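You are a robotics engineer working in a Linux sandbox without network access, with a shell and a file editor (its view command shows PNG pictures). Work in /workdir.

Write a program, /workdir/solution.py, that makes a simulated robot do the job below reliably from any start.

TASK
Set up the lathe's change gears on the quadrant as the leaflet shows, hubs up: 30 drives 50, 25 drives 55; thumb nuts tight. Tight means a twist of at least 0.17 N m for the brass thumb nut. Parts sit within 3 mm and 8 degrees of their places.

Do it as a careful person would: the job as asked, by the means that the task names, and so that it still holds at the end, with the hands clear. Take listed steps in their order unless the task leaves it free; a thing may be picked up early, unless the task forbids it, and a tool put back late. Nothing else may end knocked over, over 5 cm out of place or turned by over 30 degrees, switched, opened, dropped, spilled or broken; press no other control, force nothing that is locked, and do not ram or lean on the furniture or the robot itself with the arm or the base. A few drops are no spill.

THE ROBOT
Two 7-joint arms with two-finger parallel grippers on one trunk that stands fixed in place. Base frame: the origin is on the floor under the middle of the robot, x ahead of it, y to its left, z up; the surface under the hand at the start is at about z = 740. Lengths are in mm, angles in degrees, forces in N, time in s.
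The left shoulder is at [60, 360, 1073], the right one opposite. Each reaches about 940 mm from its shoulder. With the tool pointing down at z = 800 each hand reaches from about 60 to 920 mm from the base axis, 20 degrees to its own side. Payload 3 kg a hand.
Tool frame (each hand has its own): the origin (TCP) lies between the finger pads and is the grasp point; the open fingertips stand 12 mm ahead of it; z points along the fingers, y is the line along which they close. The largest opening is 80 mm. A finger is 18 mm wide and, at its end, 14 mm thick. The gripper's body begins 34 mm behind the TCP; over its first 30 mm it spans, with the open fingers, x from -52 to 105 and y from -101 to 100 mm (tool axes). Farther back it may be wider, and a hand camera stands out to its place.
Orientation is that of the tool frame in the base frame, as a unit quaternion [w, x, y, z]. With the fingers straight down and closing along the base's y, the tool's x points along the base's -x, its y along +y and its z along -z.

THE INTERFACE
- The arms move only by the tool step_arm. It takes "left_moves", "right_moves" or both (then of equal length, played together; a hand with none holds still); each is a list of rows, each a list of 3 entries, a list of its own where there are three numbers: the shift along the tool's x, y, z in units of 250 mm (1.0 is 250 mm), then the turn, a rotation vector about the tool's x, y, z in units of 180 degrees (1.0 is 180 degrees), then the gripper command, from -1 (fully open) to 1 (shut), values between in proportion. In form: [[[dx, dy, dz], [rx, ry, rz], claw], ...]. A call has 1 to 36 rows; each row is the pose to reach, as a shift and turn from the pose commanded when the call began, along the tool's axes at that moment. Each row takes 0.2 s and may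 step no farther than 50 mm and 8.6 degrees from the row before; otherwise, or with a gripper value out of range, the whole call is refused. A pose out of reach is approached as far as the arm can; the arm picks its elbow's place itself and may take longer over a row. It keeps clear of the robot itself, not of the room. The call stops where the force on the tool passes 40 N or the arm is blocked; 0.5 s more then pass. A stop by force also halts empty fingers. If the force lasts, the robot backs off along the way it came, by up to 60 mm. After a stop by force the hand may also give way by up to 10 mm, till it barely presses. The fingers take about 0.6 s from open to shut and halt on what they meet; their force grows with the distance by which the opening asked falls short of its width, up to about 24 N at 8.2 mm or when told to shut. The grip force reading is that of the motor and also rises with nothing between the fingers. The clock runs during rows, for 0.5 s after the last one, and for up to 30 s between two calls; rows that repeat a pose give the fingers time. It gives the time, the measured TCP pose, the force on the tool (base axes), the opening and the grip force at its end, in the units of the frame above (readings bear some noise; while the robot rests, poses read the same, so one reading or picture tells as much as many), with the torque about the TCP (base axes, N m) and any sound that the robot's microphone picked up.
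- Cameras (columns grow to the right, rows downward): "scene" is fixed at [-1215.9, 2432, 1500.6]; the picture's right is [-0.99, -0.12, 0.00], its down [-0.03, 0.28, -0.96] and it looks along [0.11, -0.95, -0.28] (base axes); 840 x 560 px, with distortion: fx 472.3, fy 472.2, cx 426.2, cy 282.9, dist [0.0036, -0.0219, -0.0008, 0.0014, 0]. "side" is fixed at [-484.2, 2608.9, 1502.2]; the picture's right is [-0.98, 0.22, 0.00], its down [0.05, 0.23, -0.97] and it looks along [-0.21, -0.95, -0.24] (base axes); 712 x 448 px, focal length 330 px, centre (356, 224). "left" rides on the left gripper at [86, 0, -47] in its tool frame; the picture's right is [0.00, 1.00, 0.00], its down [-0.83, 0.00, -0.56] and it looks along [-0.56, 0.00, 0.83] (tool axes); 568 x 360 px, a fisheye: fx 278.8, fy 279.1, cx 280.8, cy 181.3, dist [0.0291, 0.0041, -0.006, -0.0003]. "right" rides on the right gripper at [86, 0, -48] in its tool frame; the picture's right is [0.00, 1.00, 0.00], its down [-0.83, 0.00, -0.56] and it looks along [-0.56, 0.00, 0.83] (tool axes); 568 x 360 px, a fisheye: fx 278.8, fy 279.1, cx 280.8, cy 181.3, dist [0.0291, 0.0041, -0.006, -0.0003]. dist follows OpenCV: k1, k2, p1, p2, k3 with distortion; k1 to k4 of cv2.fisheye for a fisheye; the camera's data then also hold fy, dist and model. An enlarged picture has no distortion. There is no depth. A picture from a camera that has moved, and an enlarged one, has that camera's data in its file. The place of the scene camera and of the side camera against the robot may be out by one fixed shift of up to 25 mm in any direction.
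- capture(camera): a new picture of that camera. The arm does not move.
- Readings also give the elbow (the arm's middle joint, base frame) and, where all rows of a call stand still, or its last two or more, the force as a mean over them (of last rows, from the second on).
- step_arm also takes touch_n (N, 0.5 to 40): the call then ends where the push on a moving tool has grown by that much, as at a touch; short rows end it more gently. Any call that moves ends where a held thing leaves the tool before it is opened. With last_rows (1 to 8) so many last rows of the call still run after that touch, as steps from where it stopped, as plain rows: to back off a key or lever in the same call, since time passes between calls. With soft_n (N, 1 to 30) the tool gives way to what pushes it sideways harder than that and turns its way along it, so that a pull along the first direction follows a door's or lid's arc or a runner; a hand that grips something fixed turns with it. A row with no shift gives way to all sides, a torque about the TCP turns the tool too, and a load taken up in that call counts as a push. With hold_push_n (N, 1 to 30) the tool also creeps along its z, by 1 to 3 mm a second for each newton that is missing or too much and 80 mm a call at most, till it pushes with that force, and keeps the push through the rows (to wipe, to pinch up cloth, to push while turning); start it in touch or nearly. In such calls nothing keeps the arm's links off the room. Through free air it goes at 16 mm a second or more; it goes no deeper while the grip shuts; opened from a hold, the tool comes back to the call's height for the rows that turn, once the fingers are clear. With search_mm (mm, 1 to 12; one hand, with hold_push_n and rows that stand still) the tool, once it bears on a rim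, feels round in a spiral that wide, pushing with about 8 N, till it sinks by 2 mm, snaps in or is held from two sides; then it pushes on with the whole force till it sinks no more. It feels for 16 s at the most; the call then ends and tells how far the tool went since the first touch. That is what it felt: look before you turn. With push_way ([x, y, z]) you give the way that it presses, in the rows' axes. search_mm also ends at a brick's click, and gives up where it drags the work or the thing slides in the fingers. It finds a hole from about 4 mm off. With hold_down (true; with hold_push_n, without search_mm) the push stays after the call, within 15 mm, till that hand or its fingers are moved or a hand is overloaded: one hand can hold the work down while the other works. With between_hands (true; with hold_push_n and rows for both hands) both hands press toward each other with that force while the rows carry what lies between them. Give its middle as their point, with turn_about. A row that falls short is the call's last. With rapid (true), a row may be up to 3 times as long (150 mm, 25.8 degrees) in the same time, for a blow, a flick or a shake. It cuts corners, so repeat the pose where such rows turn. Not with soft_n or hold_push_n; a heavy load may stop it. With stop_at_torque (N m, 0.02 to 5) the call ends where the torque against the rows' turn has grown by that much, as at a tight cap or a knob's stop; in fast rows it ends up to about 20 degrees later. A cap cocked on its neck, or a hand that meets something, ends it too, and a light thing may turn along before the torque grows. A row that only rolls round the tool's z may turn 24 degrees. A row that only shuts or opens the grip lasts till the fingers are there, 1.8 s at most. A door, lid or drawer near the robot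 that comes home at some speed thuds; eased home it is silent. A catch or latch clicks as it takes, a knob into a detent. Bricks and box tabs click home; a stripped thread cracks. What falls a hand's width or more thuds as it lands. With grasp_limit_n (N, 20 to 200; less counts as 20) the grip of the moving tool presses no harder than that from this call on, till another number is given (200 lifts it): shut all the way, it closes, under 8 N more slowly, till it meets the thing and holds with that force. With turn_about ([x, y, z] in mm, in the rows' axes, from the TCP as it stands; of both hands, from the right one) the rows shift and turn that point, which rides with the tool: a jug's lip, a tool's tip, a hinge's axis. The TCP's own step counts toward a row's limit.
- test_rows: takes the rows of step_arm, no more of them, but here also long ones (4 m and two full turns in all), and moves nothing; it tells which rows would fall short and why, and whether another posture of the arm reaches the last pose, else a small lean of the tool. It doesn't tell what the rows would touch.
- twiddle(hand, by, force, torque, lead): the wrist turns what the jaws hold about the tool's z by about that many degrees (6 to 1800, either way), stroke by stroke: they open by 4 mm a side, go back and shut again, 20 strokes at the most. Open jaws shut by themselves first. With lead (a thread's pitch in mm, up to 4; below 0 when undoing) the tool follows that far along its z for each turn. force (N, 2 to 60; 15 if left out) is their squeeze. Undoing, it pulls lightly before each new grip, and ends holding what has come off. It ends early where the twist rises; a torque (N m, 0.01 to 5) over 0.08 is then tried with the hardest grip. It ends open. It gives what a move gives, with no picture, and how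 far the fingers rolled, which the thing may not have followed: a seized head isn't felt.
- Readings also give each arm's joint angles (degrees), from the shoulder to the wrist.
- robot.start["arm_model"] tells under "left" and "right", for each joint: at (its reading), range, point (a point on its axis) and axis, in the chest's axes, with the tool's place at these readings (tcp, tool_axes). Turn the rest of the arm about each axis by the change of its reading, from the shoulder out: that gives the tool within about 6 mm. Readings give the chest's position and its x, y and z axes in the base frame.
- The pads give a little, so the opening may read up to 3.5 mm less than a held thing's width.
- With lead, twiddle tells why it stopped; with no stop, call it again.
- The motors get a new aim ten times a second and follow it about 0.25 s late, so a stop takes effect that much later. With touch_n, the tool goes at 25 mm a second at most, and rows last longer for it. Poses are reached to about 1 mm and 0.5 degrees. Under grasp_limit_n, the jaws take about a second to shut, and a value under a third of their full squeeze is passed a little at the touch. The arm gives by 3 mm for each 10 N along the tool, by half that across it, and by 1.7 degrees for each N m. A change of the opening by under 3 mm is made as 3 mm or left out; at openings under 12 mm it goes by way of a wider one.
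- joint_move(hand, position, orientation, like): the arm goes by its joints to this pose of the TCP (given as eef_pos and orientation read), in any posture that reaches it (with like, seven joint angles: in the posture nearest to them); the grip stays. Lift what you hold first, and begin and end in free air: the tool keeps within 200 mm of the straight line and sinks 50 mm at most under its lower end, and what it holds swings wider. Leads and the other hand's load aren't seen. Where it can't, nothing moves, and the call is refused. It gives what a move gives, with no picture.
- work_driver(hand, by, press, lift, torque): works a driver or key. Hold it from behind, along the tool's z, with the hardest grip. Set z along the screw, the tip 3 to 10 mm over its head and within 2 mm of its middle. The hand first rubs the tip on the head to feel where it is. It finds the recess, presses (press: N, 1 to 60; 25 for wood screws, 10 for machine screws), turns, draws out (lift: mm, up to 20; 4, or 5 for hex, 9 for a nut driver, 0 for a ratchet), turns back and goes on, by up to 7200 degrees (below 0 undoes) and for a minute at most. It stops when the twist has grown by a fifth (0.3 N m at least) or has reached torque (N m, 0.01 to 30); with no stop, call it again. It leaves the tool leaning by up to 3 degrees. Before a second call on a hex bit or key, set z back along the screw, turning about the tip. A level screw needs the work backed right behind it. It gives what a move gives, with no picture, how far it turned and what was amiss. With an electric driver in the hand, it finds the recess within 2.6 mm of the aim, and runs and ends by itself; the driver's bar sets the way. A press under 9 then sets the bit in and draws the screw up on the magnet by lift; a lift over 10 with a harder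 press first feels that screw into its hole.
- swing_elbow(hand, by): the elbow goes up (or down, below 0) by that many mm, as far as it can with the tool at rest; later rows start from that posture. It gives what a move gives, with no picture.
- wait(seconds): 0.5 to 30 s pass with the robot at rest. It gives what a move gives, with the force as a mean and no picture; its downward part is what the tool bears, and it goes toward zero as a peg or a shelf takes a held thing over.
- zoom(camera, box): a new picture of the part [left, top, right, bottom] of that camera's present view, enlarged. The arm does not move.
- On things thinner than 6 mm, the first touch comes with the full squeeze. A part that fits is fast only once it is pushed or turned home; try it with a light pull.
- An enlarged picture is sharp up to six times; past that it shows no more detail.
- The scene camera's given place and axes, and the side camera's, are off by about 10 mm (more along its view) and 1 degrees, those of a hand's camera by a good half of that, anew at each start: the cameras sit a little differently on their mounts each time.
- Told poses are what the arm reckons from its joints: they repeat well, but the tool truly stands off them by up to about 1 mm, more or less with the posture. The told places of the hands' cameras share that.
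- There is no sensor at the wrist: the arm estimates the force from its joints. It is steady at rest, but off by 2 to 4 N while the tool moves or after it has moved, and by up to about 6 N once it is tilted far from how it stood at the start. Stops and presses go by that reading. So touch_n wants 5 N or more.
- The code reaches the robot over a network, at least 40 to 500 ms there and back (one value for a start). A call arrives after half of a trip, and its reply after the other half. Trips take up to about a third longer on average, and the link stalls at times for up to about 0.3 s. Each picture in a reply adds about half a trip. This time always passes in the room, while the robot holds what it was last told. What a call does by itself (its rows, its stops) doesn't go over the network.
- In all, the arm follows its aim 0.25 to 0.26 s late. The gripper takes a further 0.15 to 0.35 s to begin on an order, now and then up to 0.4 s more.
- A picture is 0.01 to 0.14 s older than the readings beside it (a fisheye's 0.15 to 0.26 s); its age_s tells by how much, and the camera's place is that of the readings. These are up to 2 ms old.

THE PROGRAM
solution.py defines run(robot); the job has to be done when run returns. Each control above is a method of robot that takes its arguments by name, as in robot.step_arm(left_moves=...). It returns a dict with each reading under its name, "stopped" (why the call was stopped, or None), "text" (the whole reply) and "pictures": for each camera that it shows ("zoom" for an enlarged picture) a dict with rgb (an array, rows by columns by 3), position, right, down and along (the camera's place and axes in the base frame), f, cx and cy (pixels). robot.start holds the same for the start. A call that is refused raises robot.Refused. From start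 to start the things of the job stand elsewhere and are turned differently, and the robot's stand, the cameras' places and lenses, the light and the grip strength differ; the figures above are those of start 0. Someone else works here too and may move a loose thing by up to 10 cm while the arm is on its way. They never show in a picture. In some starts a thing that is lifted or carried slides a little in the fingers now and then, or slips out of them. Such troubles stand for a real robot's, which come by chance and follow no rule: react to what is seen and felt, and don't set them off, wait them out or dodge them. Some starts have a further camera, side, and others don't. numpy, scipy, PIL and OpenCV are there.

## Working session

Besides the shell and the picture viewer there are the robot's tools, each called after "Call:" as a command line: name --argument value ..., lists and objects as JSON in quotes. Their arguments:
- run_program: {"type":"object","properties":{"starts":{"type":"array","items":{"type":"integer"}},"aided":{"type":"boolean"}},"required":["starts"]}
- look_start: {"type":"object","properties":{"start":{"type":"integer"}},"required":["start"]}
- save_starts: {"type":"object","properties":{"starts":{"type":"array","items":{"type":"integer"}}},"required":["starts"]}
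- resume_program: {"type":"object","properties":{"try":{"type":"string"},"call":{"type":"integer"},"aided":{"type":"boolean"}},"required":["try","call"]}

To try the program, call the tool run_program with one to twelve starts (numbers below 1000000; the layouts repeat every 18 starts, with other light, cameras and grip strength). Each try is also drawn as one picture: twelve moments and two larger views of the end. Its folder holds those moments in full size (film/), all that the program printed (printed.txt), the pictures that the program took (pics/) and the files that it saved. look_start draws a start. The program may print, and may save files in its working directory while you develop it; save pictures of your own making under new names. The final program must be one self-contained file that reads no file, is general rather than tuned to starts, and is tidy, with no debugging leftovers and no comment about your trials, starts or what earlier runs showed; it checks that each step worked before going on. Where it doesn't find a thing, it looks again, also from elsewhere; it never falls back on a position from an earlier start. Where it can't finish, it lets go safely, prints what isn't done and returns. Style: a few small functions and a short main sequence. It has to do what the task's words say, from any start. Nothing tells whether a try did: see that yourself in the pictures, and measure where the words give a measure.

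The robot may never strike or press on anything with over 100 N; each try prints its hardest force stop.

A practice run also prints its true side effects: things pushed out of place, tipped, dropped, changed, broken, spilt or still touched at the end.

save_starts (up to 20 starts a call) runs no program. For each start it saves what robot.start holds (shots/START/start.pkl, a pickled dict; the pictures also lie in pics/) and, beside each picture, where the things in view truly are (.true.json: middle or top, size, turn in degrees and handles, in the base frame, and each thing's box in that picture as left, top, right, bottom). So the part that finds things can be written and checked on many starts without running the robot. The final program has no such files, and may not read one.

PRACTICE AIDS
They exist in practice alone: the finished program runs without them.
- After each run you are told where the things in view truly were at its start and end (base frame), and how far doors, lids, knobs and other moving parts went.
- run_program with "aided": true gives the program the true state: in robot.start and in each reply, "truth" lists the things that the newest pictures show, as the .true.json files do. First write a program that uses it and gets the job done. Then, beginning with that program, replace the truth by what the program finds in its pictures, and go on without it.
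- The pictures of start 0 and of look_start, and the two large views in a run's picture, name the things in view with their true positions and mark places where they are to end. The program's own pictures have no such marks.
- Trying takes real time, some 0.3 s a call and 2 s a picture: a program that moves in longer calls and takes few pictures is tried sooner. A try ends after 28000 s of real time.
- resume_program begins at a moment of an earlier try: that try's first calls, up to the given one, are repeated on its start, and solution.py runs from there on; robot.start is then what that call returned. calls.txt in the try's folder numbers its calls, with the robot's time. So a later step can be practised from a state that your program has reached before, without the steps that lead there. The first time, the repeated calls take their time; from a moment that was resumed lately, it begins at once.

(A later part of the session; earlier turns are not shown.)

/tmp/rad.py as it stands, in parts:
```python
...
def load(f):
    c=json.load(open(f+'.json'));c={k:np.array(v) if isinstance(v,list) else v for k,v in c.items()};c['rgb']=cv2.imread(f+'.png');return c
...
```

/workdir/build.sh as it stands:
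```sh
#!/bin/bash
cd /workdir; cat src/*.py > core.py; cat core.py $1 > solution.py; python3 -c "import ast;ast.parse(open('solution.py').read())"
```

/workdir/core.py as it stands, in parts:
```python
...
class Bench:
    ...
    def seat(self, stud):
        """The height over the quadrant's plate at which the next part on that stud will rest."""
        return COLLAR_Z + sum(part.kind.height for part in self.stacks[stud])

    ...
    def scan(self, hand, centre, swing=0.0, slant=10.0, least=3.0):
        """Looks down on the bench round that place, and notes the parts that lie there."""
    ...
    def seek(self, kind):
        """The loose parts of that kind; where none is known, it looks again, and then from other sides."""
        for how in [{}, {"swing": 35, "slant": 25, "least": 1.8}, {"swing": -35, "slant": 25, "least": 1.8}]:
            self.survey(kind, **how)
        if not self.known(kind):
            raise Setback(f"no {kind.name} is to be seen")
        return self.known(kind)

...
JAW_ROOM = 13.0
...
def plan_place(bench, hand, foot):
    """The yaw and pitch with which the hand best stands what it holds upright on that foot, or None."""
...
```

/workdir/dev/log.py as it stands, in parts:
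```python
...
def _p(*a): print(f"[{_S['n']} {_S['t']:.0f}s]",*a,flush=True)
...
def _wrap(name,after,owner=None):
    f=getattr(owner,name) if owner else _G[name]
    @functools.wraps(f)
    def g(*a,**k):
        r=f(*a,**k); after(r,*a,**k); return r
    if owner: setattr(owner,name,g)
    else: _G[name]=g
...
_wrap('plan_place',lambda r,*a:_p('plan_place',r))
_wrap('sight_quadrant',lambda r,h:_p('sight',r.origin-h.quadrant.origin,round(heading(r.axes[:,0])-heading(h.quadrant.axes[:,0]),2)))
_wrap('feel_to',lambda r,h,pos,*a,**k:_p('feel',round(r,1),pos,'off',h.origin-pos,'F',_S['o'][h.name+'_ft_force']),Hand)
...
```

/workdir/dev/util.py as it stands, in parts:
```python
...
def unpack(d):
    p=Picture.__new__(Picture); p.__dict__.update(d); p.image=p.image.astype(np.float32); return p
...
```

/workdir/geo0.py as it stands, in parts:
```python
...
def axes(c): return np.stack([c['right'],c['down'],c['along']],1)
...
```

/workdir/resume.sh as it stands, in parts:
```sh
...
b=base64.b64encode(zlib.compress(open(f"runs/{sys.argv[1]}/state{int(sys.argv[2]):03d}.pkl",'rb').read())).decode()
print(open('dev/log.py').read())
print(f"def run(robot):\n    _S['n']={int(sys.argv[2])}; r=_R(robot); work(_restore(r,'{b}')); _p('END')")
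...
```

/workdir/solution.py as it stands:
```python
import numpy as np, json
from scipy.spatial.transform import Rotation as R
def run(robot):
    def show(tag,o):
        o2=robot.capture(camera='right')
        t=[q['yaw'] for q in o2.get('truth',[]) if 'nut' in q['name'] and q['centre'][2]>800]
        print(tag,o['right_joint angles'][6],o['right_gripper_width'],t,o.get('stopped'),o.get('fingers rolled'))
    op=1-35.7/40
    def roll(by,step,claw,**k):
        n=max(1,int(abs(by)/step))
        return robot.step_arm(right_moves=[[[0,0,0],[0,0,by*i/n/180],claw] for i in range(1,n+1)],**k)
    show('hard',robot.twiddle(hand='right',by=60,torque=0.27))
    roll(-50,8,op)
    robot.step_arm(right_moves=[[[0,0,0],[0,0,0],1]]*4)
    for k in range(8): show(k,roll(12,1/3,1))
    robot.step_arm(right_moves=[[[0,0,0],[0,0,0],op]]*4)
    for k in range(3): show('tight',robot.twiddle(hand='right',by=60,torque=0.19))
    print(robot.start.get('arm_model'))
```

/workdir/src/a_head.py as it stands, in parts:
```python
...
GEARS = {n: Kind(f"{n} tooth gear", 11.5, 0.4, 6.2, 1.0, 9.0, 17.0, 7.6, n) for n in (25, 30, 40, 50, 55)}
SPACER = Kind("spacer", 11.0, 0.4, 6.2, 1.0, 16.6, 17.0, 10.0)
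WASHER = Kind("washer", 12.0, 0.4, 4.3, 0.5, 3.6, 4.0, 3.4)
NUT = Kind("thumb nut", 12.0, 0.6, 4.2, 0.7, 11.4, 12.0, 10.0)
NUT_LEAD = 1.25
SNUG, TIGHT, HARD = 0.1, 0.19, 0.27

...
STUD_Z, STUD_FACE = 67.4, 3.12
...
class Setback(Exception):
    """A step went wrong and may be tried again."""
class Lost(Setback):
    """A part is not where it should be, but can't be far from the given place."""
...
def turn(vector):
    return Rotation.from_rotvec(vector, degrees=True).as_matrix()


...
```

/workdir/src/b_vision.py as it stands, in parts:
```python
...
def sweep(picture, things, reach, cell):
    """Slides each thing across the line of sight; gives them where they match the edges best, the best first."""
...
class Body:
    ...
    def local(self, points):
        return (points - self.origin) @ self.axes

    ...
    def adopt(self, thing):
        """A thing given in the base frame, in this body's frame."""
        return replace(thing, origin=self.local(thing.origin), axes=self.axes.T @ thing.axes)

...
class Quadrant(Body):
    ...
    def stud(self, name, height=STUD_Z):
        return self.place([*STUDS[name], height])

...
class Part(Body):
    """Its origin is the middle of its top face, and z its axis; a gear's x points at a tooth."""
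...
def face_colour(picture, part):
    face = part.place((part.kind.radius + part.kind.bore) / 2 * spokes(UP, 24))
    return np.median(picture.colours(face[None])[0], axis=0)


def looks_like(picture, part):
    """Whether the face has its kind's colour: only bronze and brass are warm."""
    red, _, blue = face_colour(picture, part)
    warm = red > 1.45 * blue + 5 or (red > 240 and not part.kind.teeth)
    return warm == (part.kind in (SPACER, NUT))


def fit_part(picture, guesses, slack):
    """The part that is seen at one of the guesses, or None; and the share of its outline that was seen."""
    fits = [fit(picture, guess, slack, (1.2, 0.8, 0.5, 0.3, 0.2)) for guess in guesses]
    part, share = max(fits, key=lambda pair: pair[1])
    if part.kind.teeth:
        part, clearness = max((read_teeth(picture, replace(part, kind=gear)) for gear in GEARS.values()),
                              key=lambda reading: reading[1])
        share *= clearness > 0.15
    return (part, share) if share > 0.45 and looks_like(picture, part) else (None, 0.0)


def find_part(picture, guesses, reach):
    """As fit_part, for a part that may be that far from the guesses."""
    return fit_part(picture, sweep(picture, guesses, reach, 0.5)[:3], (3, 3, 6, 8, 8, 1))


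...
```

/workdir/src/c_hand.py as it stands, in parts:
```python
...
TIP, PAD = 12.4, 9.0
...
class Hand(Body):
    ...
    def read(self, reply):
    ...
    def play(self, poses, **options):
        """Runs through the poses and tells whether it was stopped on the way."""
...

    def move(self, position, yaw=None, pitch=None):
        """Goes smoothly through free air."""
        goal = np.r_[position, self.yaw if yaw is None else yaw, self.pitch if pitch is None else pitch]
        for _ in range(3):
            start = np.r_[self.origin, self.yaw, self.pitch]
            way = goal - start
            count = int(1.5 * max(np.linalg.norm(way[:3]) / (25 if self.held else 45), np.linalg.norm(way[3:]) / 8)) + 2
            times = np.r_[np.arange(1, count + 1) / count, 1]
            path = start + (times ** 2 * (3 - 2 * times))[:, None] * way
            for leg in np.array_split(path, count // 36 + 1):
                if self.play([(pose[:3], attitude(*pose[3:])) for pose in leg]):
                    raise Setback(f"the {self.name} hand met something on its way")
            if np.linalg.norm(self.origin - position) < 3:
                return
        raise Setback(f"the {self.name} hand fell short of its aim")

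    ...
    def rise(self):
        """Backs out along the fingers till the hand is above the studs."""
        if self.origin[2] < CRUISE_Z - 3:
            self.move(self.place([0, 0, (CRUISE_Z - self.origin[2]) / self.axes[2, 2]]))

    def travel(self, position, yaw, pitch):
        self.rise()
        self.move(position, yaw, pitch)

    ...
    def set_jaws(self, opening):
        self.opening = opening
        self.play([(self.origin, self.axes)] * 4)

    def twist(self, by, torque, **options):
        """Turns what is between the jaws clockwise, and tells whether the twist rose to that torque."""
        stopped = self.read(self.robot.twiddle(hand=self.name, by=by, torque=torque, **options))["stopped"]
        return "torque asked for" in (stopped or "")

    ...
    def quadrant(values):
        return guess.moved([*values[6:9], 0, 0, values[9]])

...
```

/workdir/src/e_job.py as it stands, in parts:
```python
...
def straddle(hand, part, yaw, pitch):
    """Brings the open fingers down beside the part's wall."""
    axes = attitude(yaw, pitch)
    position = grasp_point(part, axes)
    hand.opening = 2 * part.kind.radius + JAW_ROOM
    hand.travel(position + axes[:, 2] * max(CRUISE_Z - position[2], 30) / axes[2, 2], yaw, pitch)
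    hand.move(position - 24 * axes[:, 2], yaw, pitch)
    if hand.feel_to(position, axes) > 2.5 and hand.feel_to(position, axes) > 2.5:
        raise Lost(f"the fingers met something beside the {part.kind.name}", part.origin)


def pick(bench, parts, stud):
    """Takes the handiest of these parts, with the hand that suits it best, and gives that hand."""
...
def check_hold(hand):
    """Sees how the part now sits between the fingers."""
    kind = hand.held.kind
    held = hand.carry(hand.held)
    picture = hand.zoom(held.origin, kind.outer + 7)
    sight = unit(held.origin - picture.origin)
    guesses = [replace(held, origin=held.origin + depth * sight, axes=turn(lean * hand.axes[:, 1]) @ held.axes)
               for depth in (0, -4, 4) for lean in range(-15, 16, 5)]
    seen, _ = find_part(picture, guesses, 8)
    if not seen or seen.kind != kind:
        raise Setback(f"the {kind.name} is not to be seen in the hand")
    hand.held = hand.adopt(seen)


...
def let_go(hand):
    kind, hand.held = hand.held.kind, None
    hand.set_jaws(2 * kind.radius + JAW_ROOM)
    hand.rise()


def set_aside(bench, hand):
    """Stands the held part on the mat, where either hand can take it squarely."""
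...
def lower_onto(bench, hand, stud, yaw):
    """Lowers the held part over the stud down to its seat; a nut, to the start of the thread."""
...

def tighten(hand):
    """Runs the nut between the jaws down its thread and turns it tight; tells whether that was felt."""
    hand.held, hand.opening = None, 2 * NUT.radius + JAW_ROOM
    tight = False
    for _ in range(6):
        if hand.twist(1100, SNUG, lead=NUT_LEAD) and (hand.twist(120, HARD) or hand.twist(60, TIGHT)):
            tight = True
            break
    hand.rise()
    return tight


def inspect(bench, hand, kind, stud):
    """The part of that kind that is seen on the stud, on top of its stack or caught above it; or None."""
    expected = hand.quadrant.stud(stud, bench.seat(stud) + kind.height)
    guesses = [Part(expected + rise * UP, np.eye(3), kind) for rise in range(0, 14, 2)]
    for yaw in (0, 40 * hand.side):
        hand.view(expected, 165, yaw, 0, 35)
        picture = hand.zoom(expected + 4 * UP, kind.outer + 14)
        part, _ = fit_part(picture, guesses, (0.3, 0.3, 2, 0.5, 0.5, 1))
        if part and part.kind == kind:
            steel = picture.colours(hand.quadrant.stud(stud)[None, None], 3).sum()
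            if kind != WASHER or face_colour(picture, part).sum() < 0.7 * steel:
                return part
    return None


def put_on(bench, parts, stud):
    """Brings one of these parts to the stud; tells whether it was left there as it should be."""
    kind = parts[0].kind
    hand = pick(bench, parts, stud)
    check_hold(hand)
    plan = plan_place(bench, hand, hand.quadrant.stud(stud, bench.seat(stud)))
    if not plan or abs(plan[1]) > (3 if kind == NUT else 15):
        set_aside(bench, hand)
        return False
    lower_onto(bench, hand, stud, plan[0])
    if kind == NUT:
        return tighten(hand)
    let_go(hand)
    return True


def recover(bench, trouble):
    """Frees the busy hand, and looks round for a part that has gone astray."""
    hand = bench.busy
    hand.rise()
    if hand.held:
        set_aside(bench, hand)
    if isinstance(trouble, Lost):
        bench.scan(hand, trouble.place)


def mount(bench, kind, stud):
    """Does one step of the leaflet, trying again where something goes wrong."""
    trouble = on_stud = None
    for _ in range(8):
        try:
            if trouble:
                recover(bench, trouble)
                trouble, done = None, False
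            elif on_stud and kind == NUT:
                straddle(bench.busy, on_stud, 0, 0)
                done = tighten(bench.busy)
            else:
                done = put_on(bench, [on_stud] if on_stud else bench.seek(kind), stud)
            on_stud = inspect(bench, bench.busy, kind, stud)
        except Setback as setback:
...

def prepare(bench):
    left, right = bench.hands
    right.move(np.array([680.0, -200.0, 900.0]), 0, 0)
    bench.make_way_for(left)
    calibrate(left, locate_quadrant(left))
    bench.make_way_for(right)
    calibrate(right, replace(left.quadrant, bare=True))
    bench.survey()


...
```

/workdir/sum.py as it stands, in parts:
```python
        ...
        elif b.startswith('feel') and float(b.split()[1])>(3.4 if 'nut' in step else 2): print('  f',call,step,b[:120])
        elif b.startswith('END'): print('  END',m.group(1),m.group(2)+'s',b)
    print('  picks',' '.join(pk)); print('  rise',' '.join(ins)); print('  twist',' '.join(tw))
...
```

```bash
cd /workdir && python3 - <<'E'
p='src/a_head.py'; s=open(p).read()
s=s.replace("SNUG, TIGHT, HARD = 0.1, 0.19, 0.27","SNUG, TIGHT, HARD = 0.1, 0.18, 0.27  # twists in N m")
open(p,'w').write(s)

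p='src/b_vision.py'; s=open(p).read()
old=s[s.index('def looks_like'):s.index('def fit_part')]
new='''def looks_like(picture, part):
    """Whether the face has its kind's colour, unless glare hides that: only bronze and brass are warm."""
    red, _, blue = face_colour(picture, part)
    return red > 200 or (red > 1.45 * blue + 5) == (part.kind in (SPACER, NUT))


'''
s=s.replace(old,new)
s=s.replace('''    """As fit_part, for a part that may be that far from the guesses."""
    return fit_part(picture, sweep(picture, guesses, reach, 0.5)[:3], (3, 3, 6, 8, 8, 1))''','''    """As fit_part, for a part that is at the first guess or within that reach of any."""
    return fit_part(picture, [guesses[0], *sweep(picture, guesses, reach, 0.5)[:3]], (3, 3, 6, 8, 8, 1))''')
open(p,'w').write(s)

p='src/c_hand.py'; s=open(p).read()
s=s.replace("def move(self, position, yaw=None, pitch=None):","def move(self, position, yaw=None, pitch=None, within=3.0):")
s=s.replace("if np.linalg.norm(self.origin - position) < 3:","if np.linalg.norm(self.origin - position) < within:")
s=s.replace('''    def travel(self, position, yaw, pitch):
        self.rise()
        self.move(position, yaw, pitch)''','''    def travel(self, position, yaw, pitch, within=80.0):
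        self.rise()
        self.move(position, yaw, pitch, within)''')
open(p,'w').write(s)

p='src/e_job.py'; s=open(p).read()
s=s.replace("/ axes[2, 2], yaw, pitch)\n    hand.move(position - 24","/ axes[2, 2], yaw, pitch, 3)\n    hand.move(position - 24")
s=s.replace("for depth in (0, -4, 4) for lean in range(-15, 16, 5)]","for depth in (0, -4, 4) for lean in (0, -5, 5, -10, 10, -15, 15)]")
old=s[s.index('def tighten'):s.index('def inspect')]
new='''def wring(hand, stud):
    """Turns the shut jaws slowly till they slip on the nut's knurl, which twists it as hard as they can."""
    hand.move(hand.quadrant.stud(stud, STUD_Z + TIP - NUT.grip + 1), 45, 0)
    hand.set_jaws(0.0)
    for _ in range(6):
        hand.play([(hand.origin, hand.axes @ turn([0, 0, angle])) for angle in np.linspace(0, 13, 36)])
    hand.set_jaws(2 * NUT.radius + JAW_ROOM)


def tighten(hand, stud):
    """Runs the nut between the jaws down its thread and turns it tight; tells whether that twist was felt."""
    hand.held, hand.opening = None, 2 * NUT.radius + JAW_ROOM
    for _ in range(3):
        if not any(hand.twist(1100, SNUG, lead=NUT_LEAD) for _ in range(4)):
            raise Lost(f"the {NUT.name} does not run down the {stud} stud", hand.origin)
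        if hand.twist(60, HARD):
            return True
        wring(hand, stud)
        if any(hand.twist(by, TIGHT) for by in (40, 50, 60)):
            return True
    return False


'''
s=s.replace(old,new)
old=s[s.index('def put_on'):s.index('def prepare')]
new='''def put_on(bench, parts, stud):
    """Takes one of these parts to the stud; one that can't be stood upright there is set aside for a better hold."""
    kind = parts[0].kind
    hand = pick(bench, parts, stud)
    check_hold(hand)
    plan = plan_place(bench, hand, hand.quadrant.stud(stud, bench.seat(stud)))
    if not plan or abs(plan[1]) > (3 if kind == NUT else 15):
        raise Setback(f"the {kind.name} needs a better hold")
    lower_onto(bench, hand, stud, plan[0])
    if kind != NUT:
        let_go(hand)


def recover(bench, trouble):
    """Frees the busy hand, and looks round for a part that has gone astray."""
    print(f"Trying again: {trouble}.")
    hand = bench.busy
    try:
        hand.rise()
        if hand.held:
            set_aside(bench, hand)
    except Lost as loss:
        trouble = loss
    if isinstance(trouble, Lost):
        bench.scan(hand, trouble.place)


def mount(bench, kind, stud):
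    """Does one step of the leaflet, trying again where something goes wrong."""
    on_stud = None
    for _ in range(7):
        try:
            if on_stud and kind == NUT:
                straddle(bench.busy, on_stud, 0, 0)
            else:
                put_on(bench, [on_stud] if on_stud else bench.seek(kind), stud)
            tight = kind == NUT and tighten(bench.busy, stud)
        except Setback as trouble:
            tight = False
            recover(bench, trouble)
        on_stud = inspect(bench, bench.busy, kind, stud)
        if on_stud and abs(bench.busy.quadrant.local(on_stud.foot)[2] - bench.seat(stud) - 0.5) < 2.5:
            bench.stacks[stud].append(bench.busy.quadrant.adopt(on_stud))
            if kind == NUT and not tight:
                print(f"Not sure: the nut on the {stud} stud is down, but its twist was not felt.")
            return
    raise Setback(f"the {kind.name} could not be set on the {stud} stud")


'''
s=s.replace(old,new)
open(p,'w').write(s)
p='dev/log.py'; s=open(p).read()
s=s.replace("_wrap('sight_quadrant'","""_wrap('wring',lambda r,h,s:_p('wring',h.origin))
_wrap('sight_quadrant'""")
open(p,'w').write(s)
p='sum.py'; s=open(p).read()
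s=s.replace("        elif b.startswith('END')","        elif b.startswith('wring'): tw.append('W')\n        elif b.startswith('END')")
open(p,'w').write(s)
E
./build.sh dev/log.py
cat > dev/v6.py <<'E'
from util import *
K={k.name:k for k in (*GEARS.values(),SPACER,WASHER,NUT)}
d,e=pickle.load(open('/workdir/runs/022_start3/p188_fit.pkl','rb')); p=unpack(d)
print(e[0])
for n in (275,286,296):
    d,e=pickle.load(open(f'/workdir/runs/022_start5/p{n}_fit.pkl','rb')); p=unpack(d)
    r=fit_part(p,[Part(*g,NUT) for g in e[0]],(3,3,6,8,8,1)); print(r[1],face_colour(p,r[0]))
E
cd dev; python3 v6.py
```

```text
[(array([706.93,  56.72, 850.79]), array([[ 0.95, -0.27,  0.17],
       [ 0.27,  0.96, -0.  ],
       [-0.16,  0.05,  0.99]])), (array([704.49,  56.93, 854.33]), array([[ 0.93, -0.26, -0.26],
       [ 0.27,  0.96, -0.  ],
       [ 0.25, -0.07,  0.97]])), (array([701.25,  56.14, 856.59]), array([[ 0.93, -0.26, -0.26],
       [ 0.27,  0.96, -0.  ],
       [ 0.25, -0.07,  0.97]]))]
0.8406593406593407 [234.99 248.66 249.47]
0.8681318681318682 [221.83 234.92 233.8 ]
0.8729281767955801 [229.69 243.08 241.27]
```

```bash
cd /workdir && python3 - <<'E'
p='src/b_vision.py'; s=open(p).read()
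s=s.replace("    red, _, blue = face_colour(picture, part)\n    return red > 200 or","    red, green, blue = face_colour(picture, part)\n    return max(red, green) > 190 or")
open(p,'w').write(s)
E
./build.sh dev/log.py
```

```text
(no output)
```

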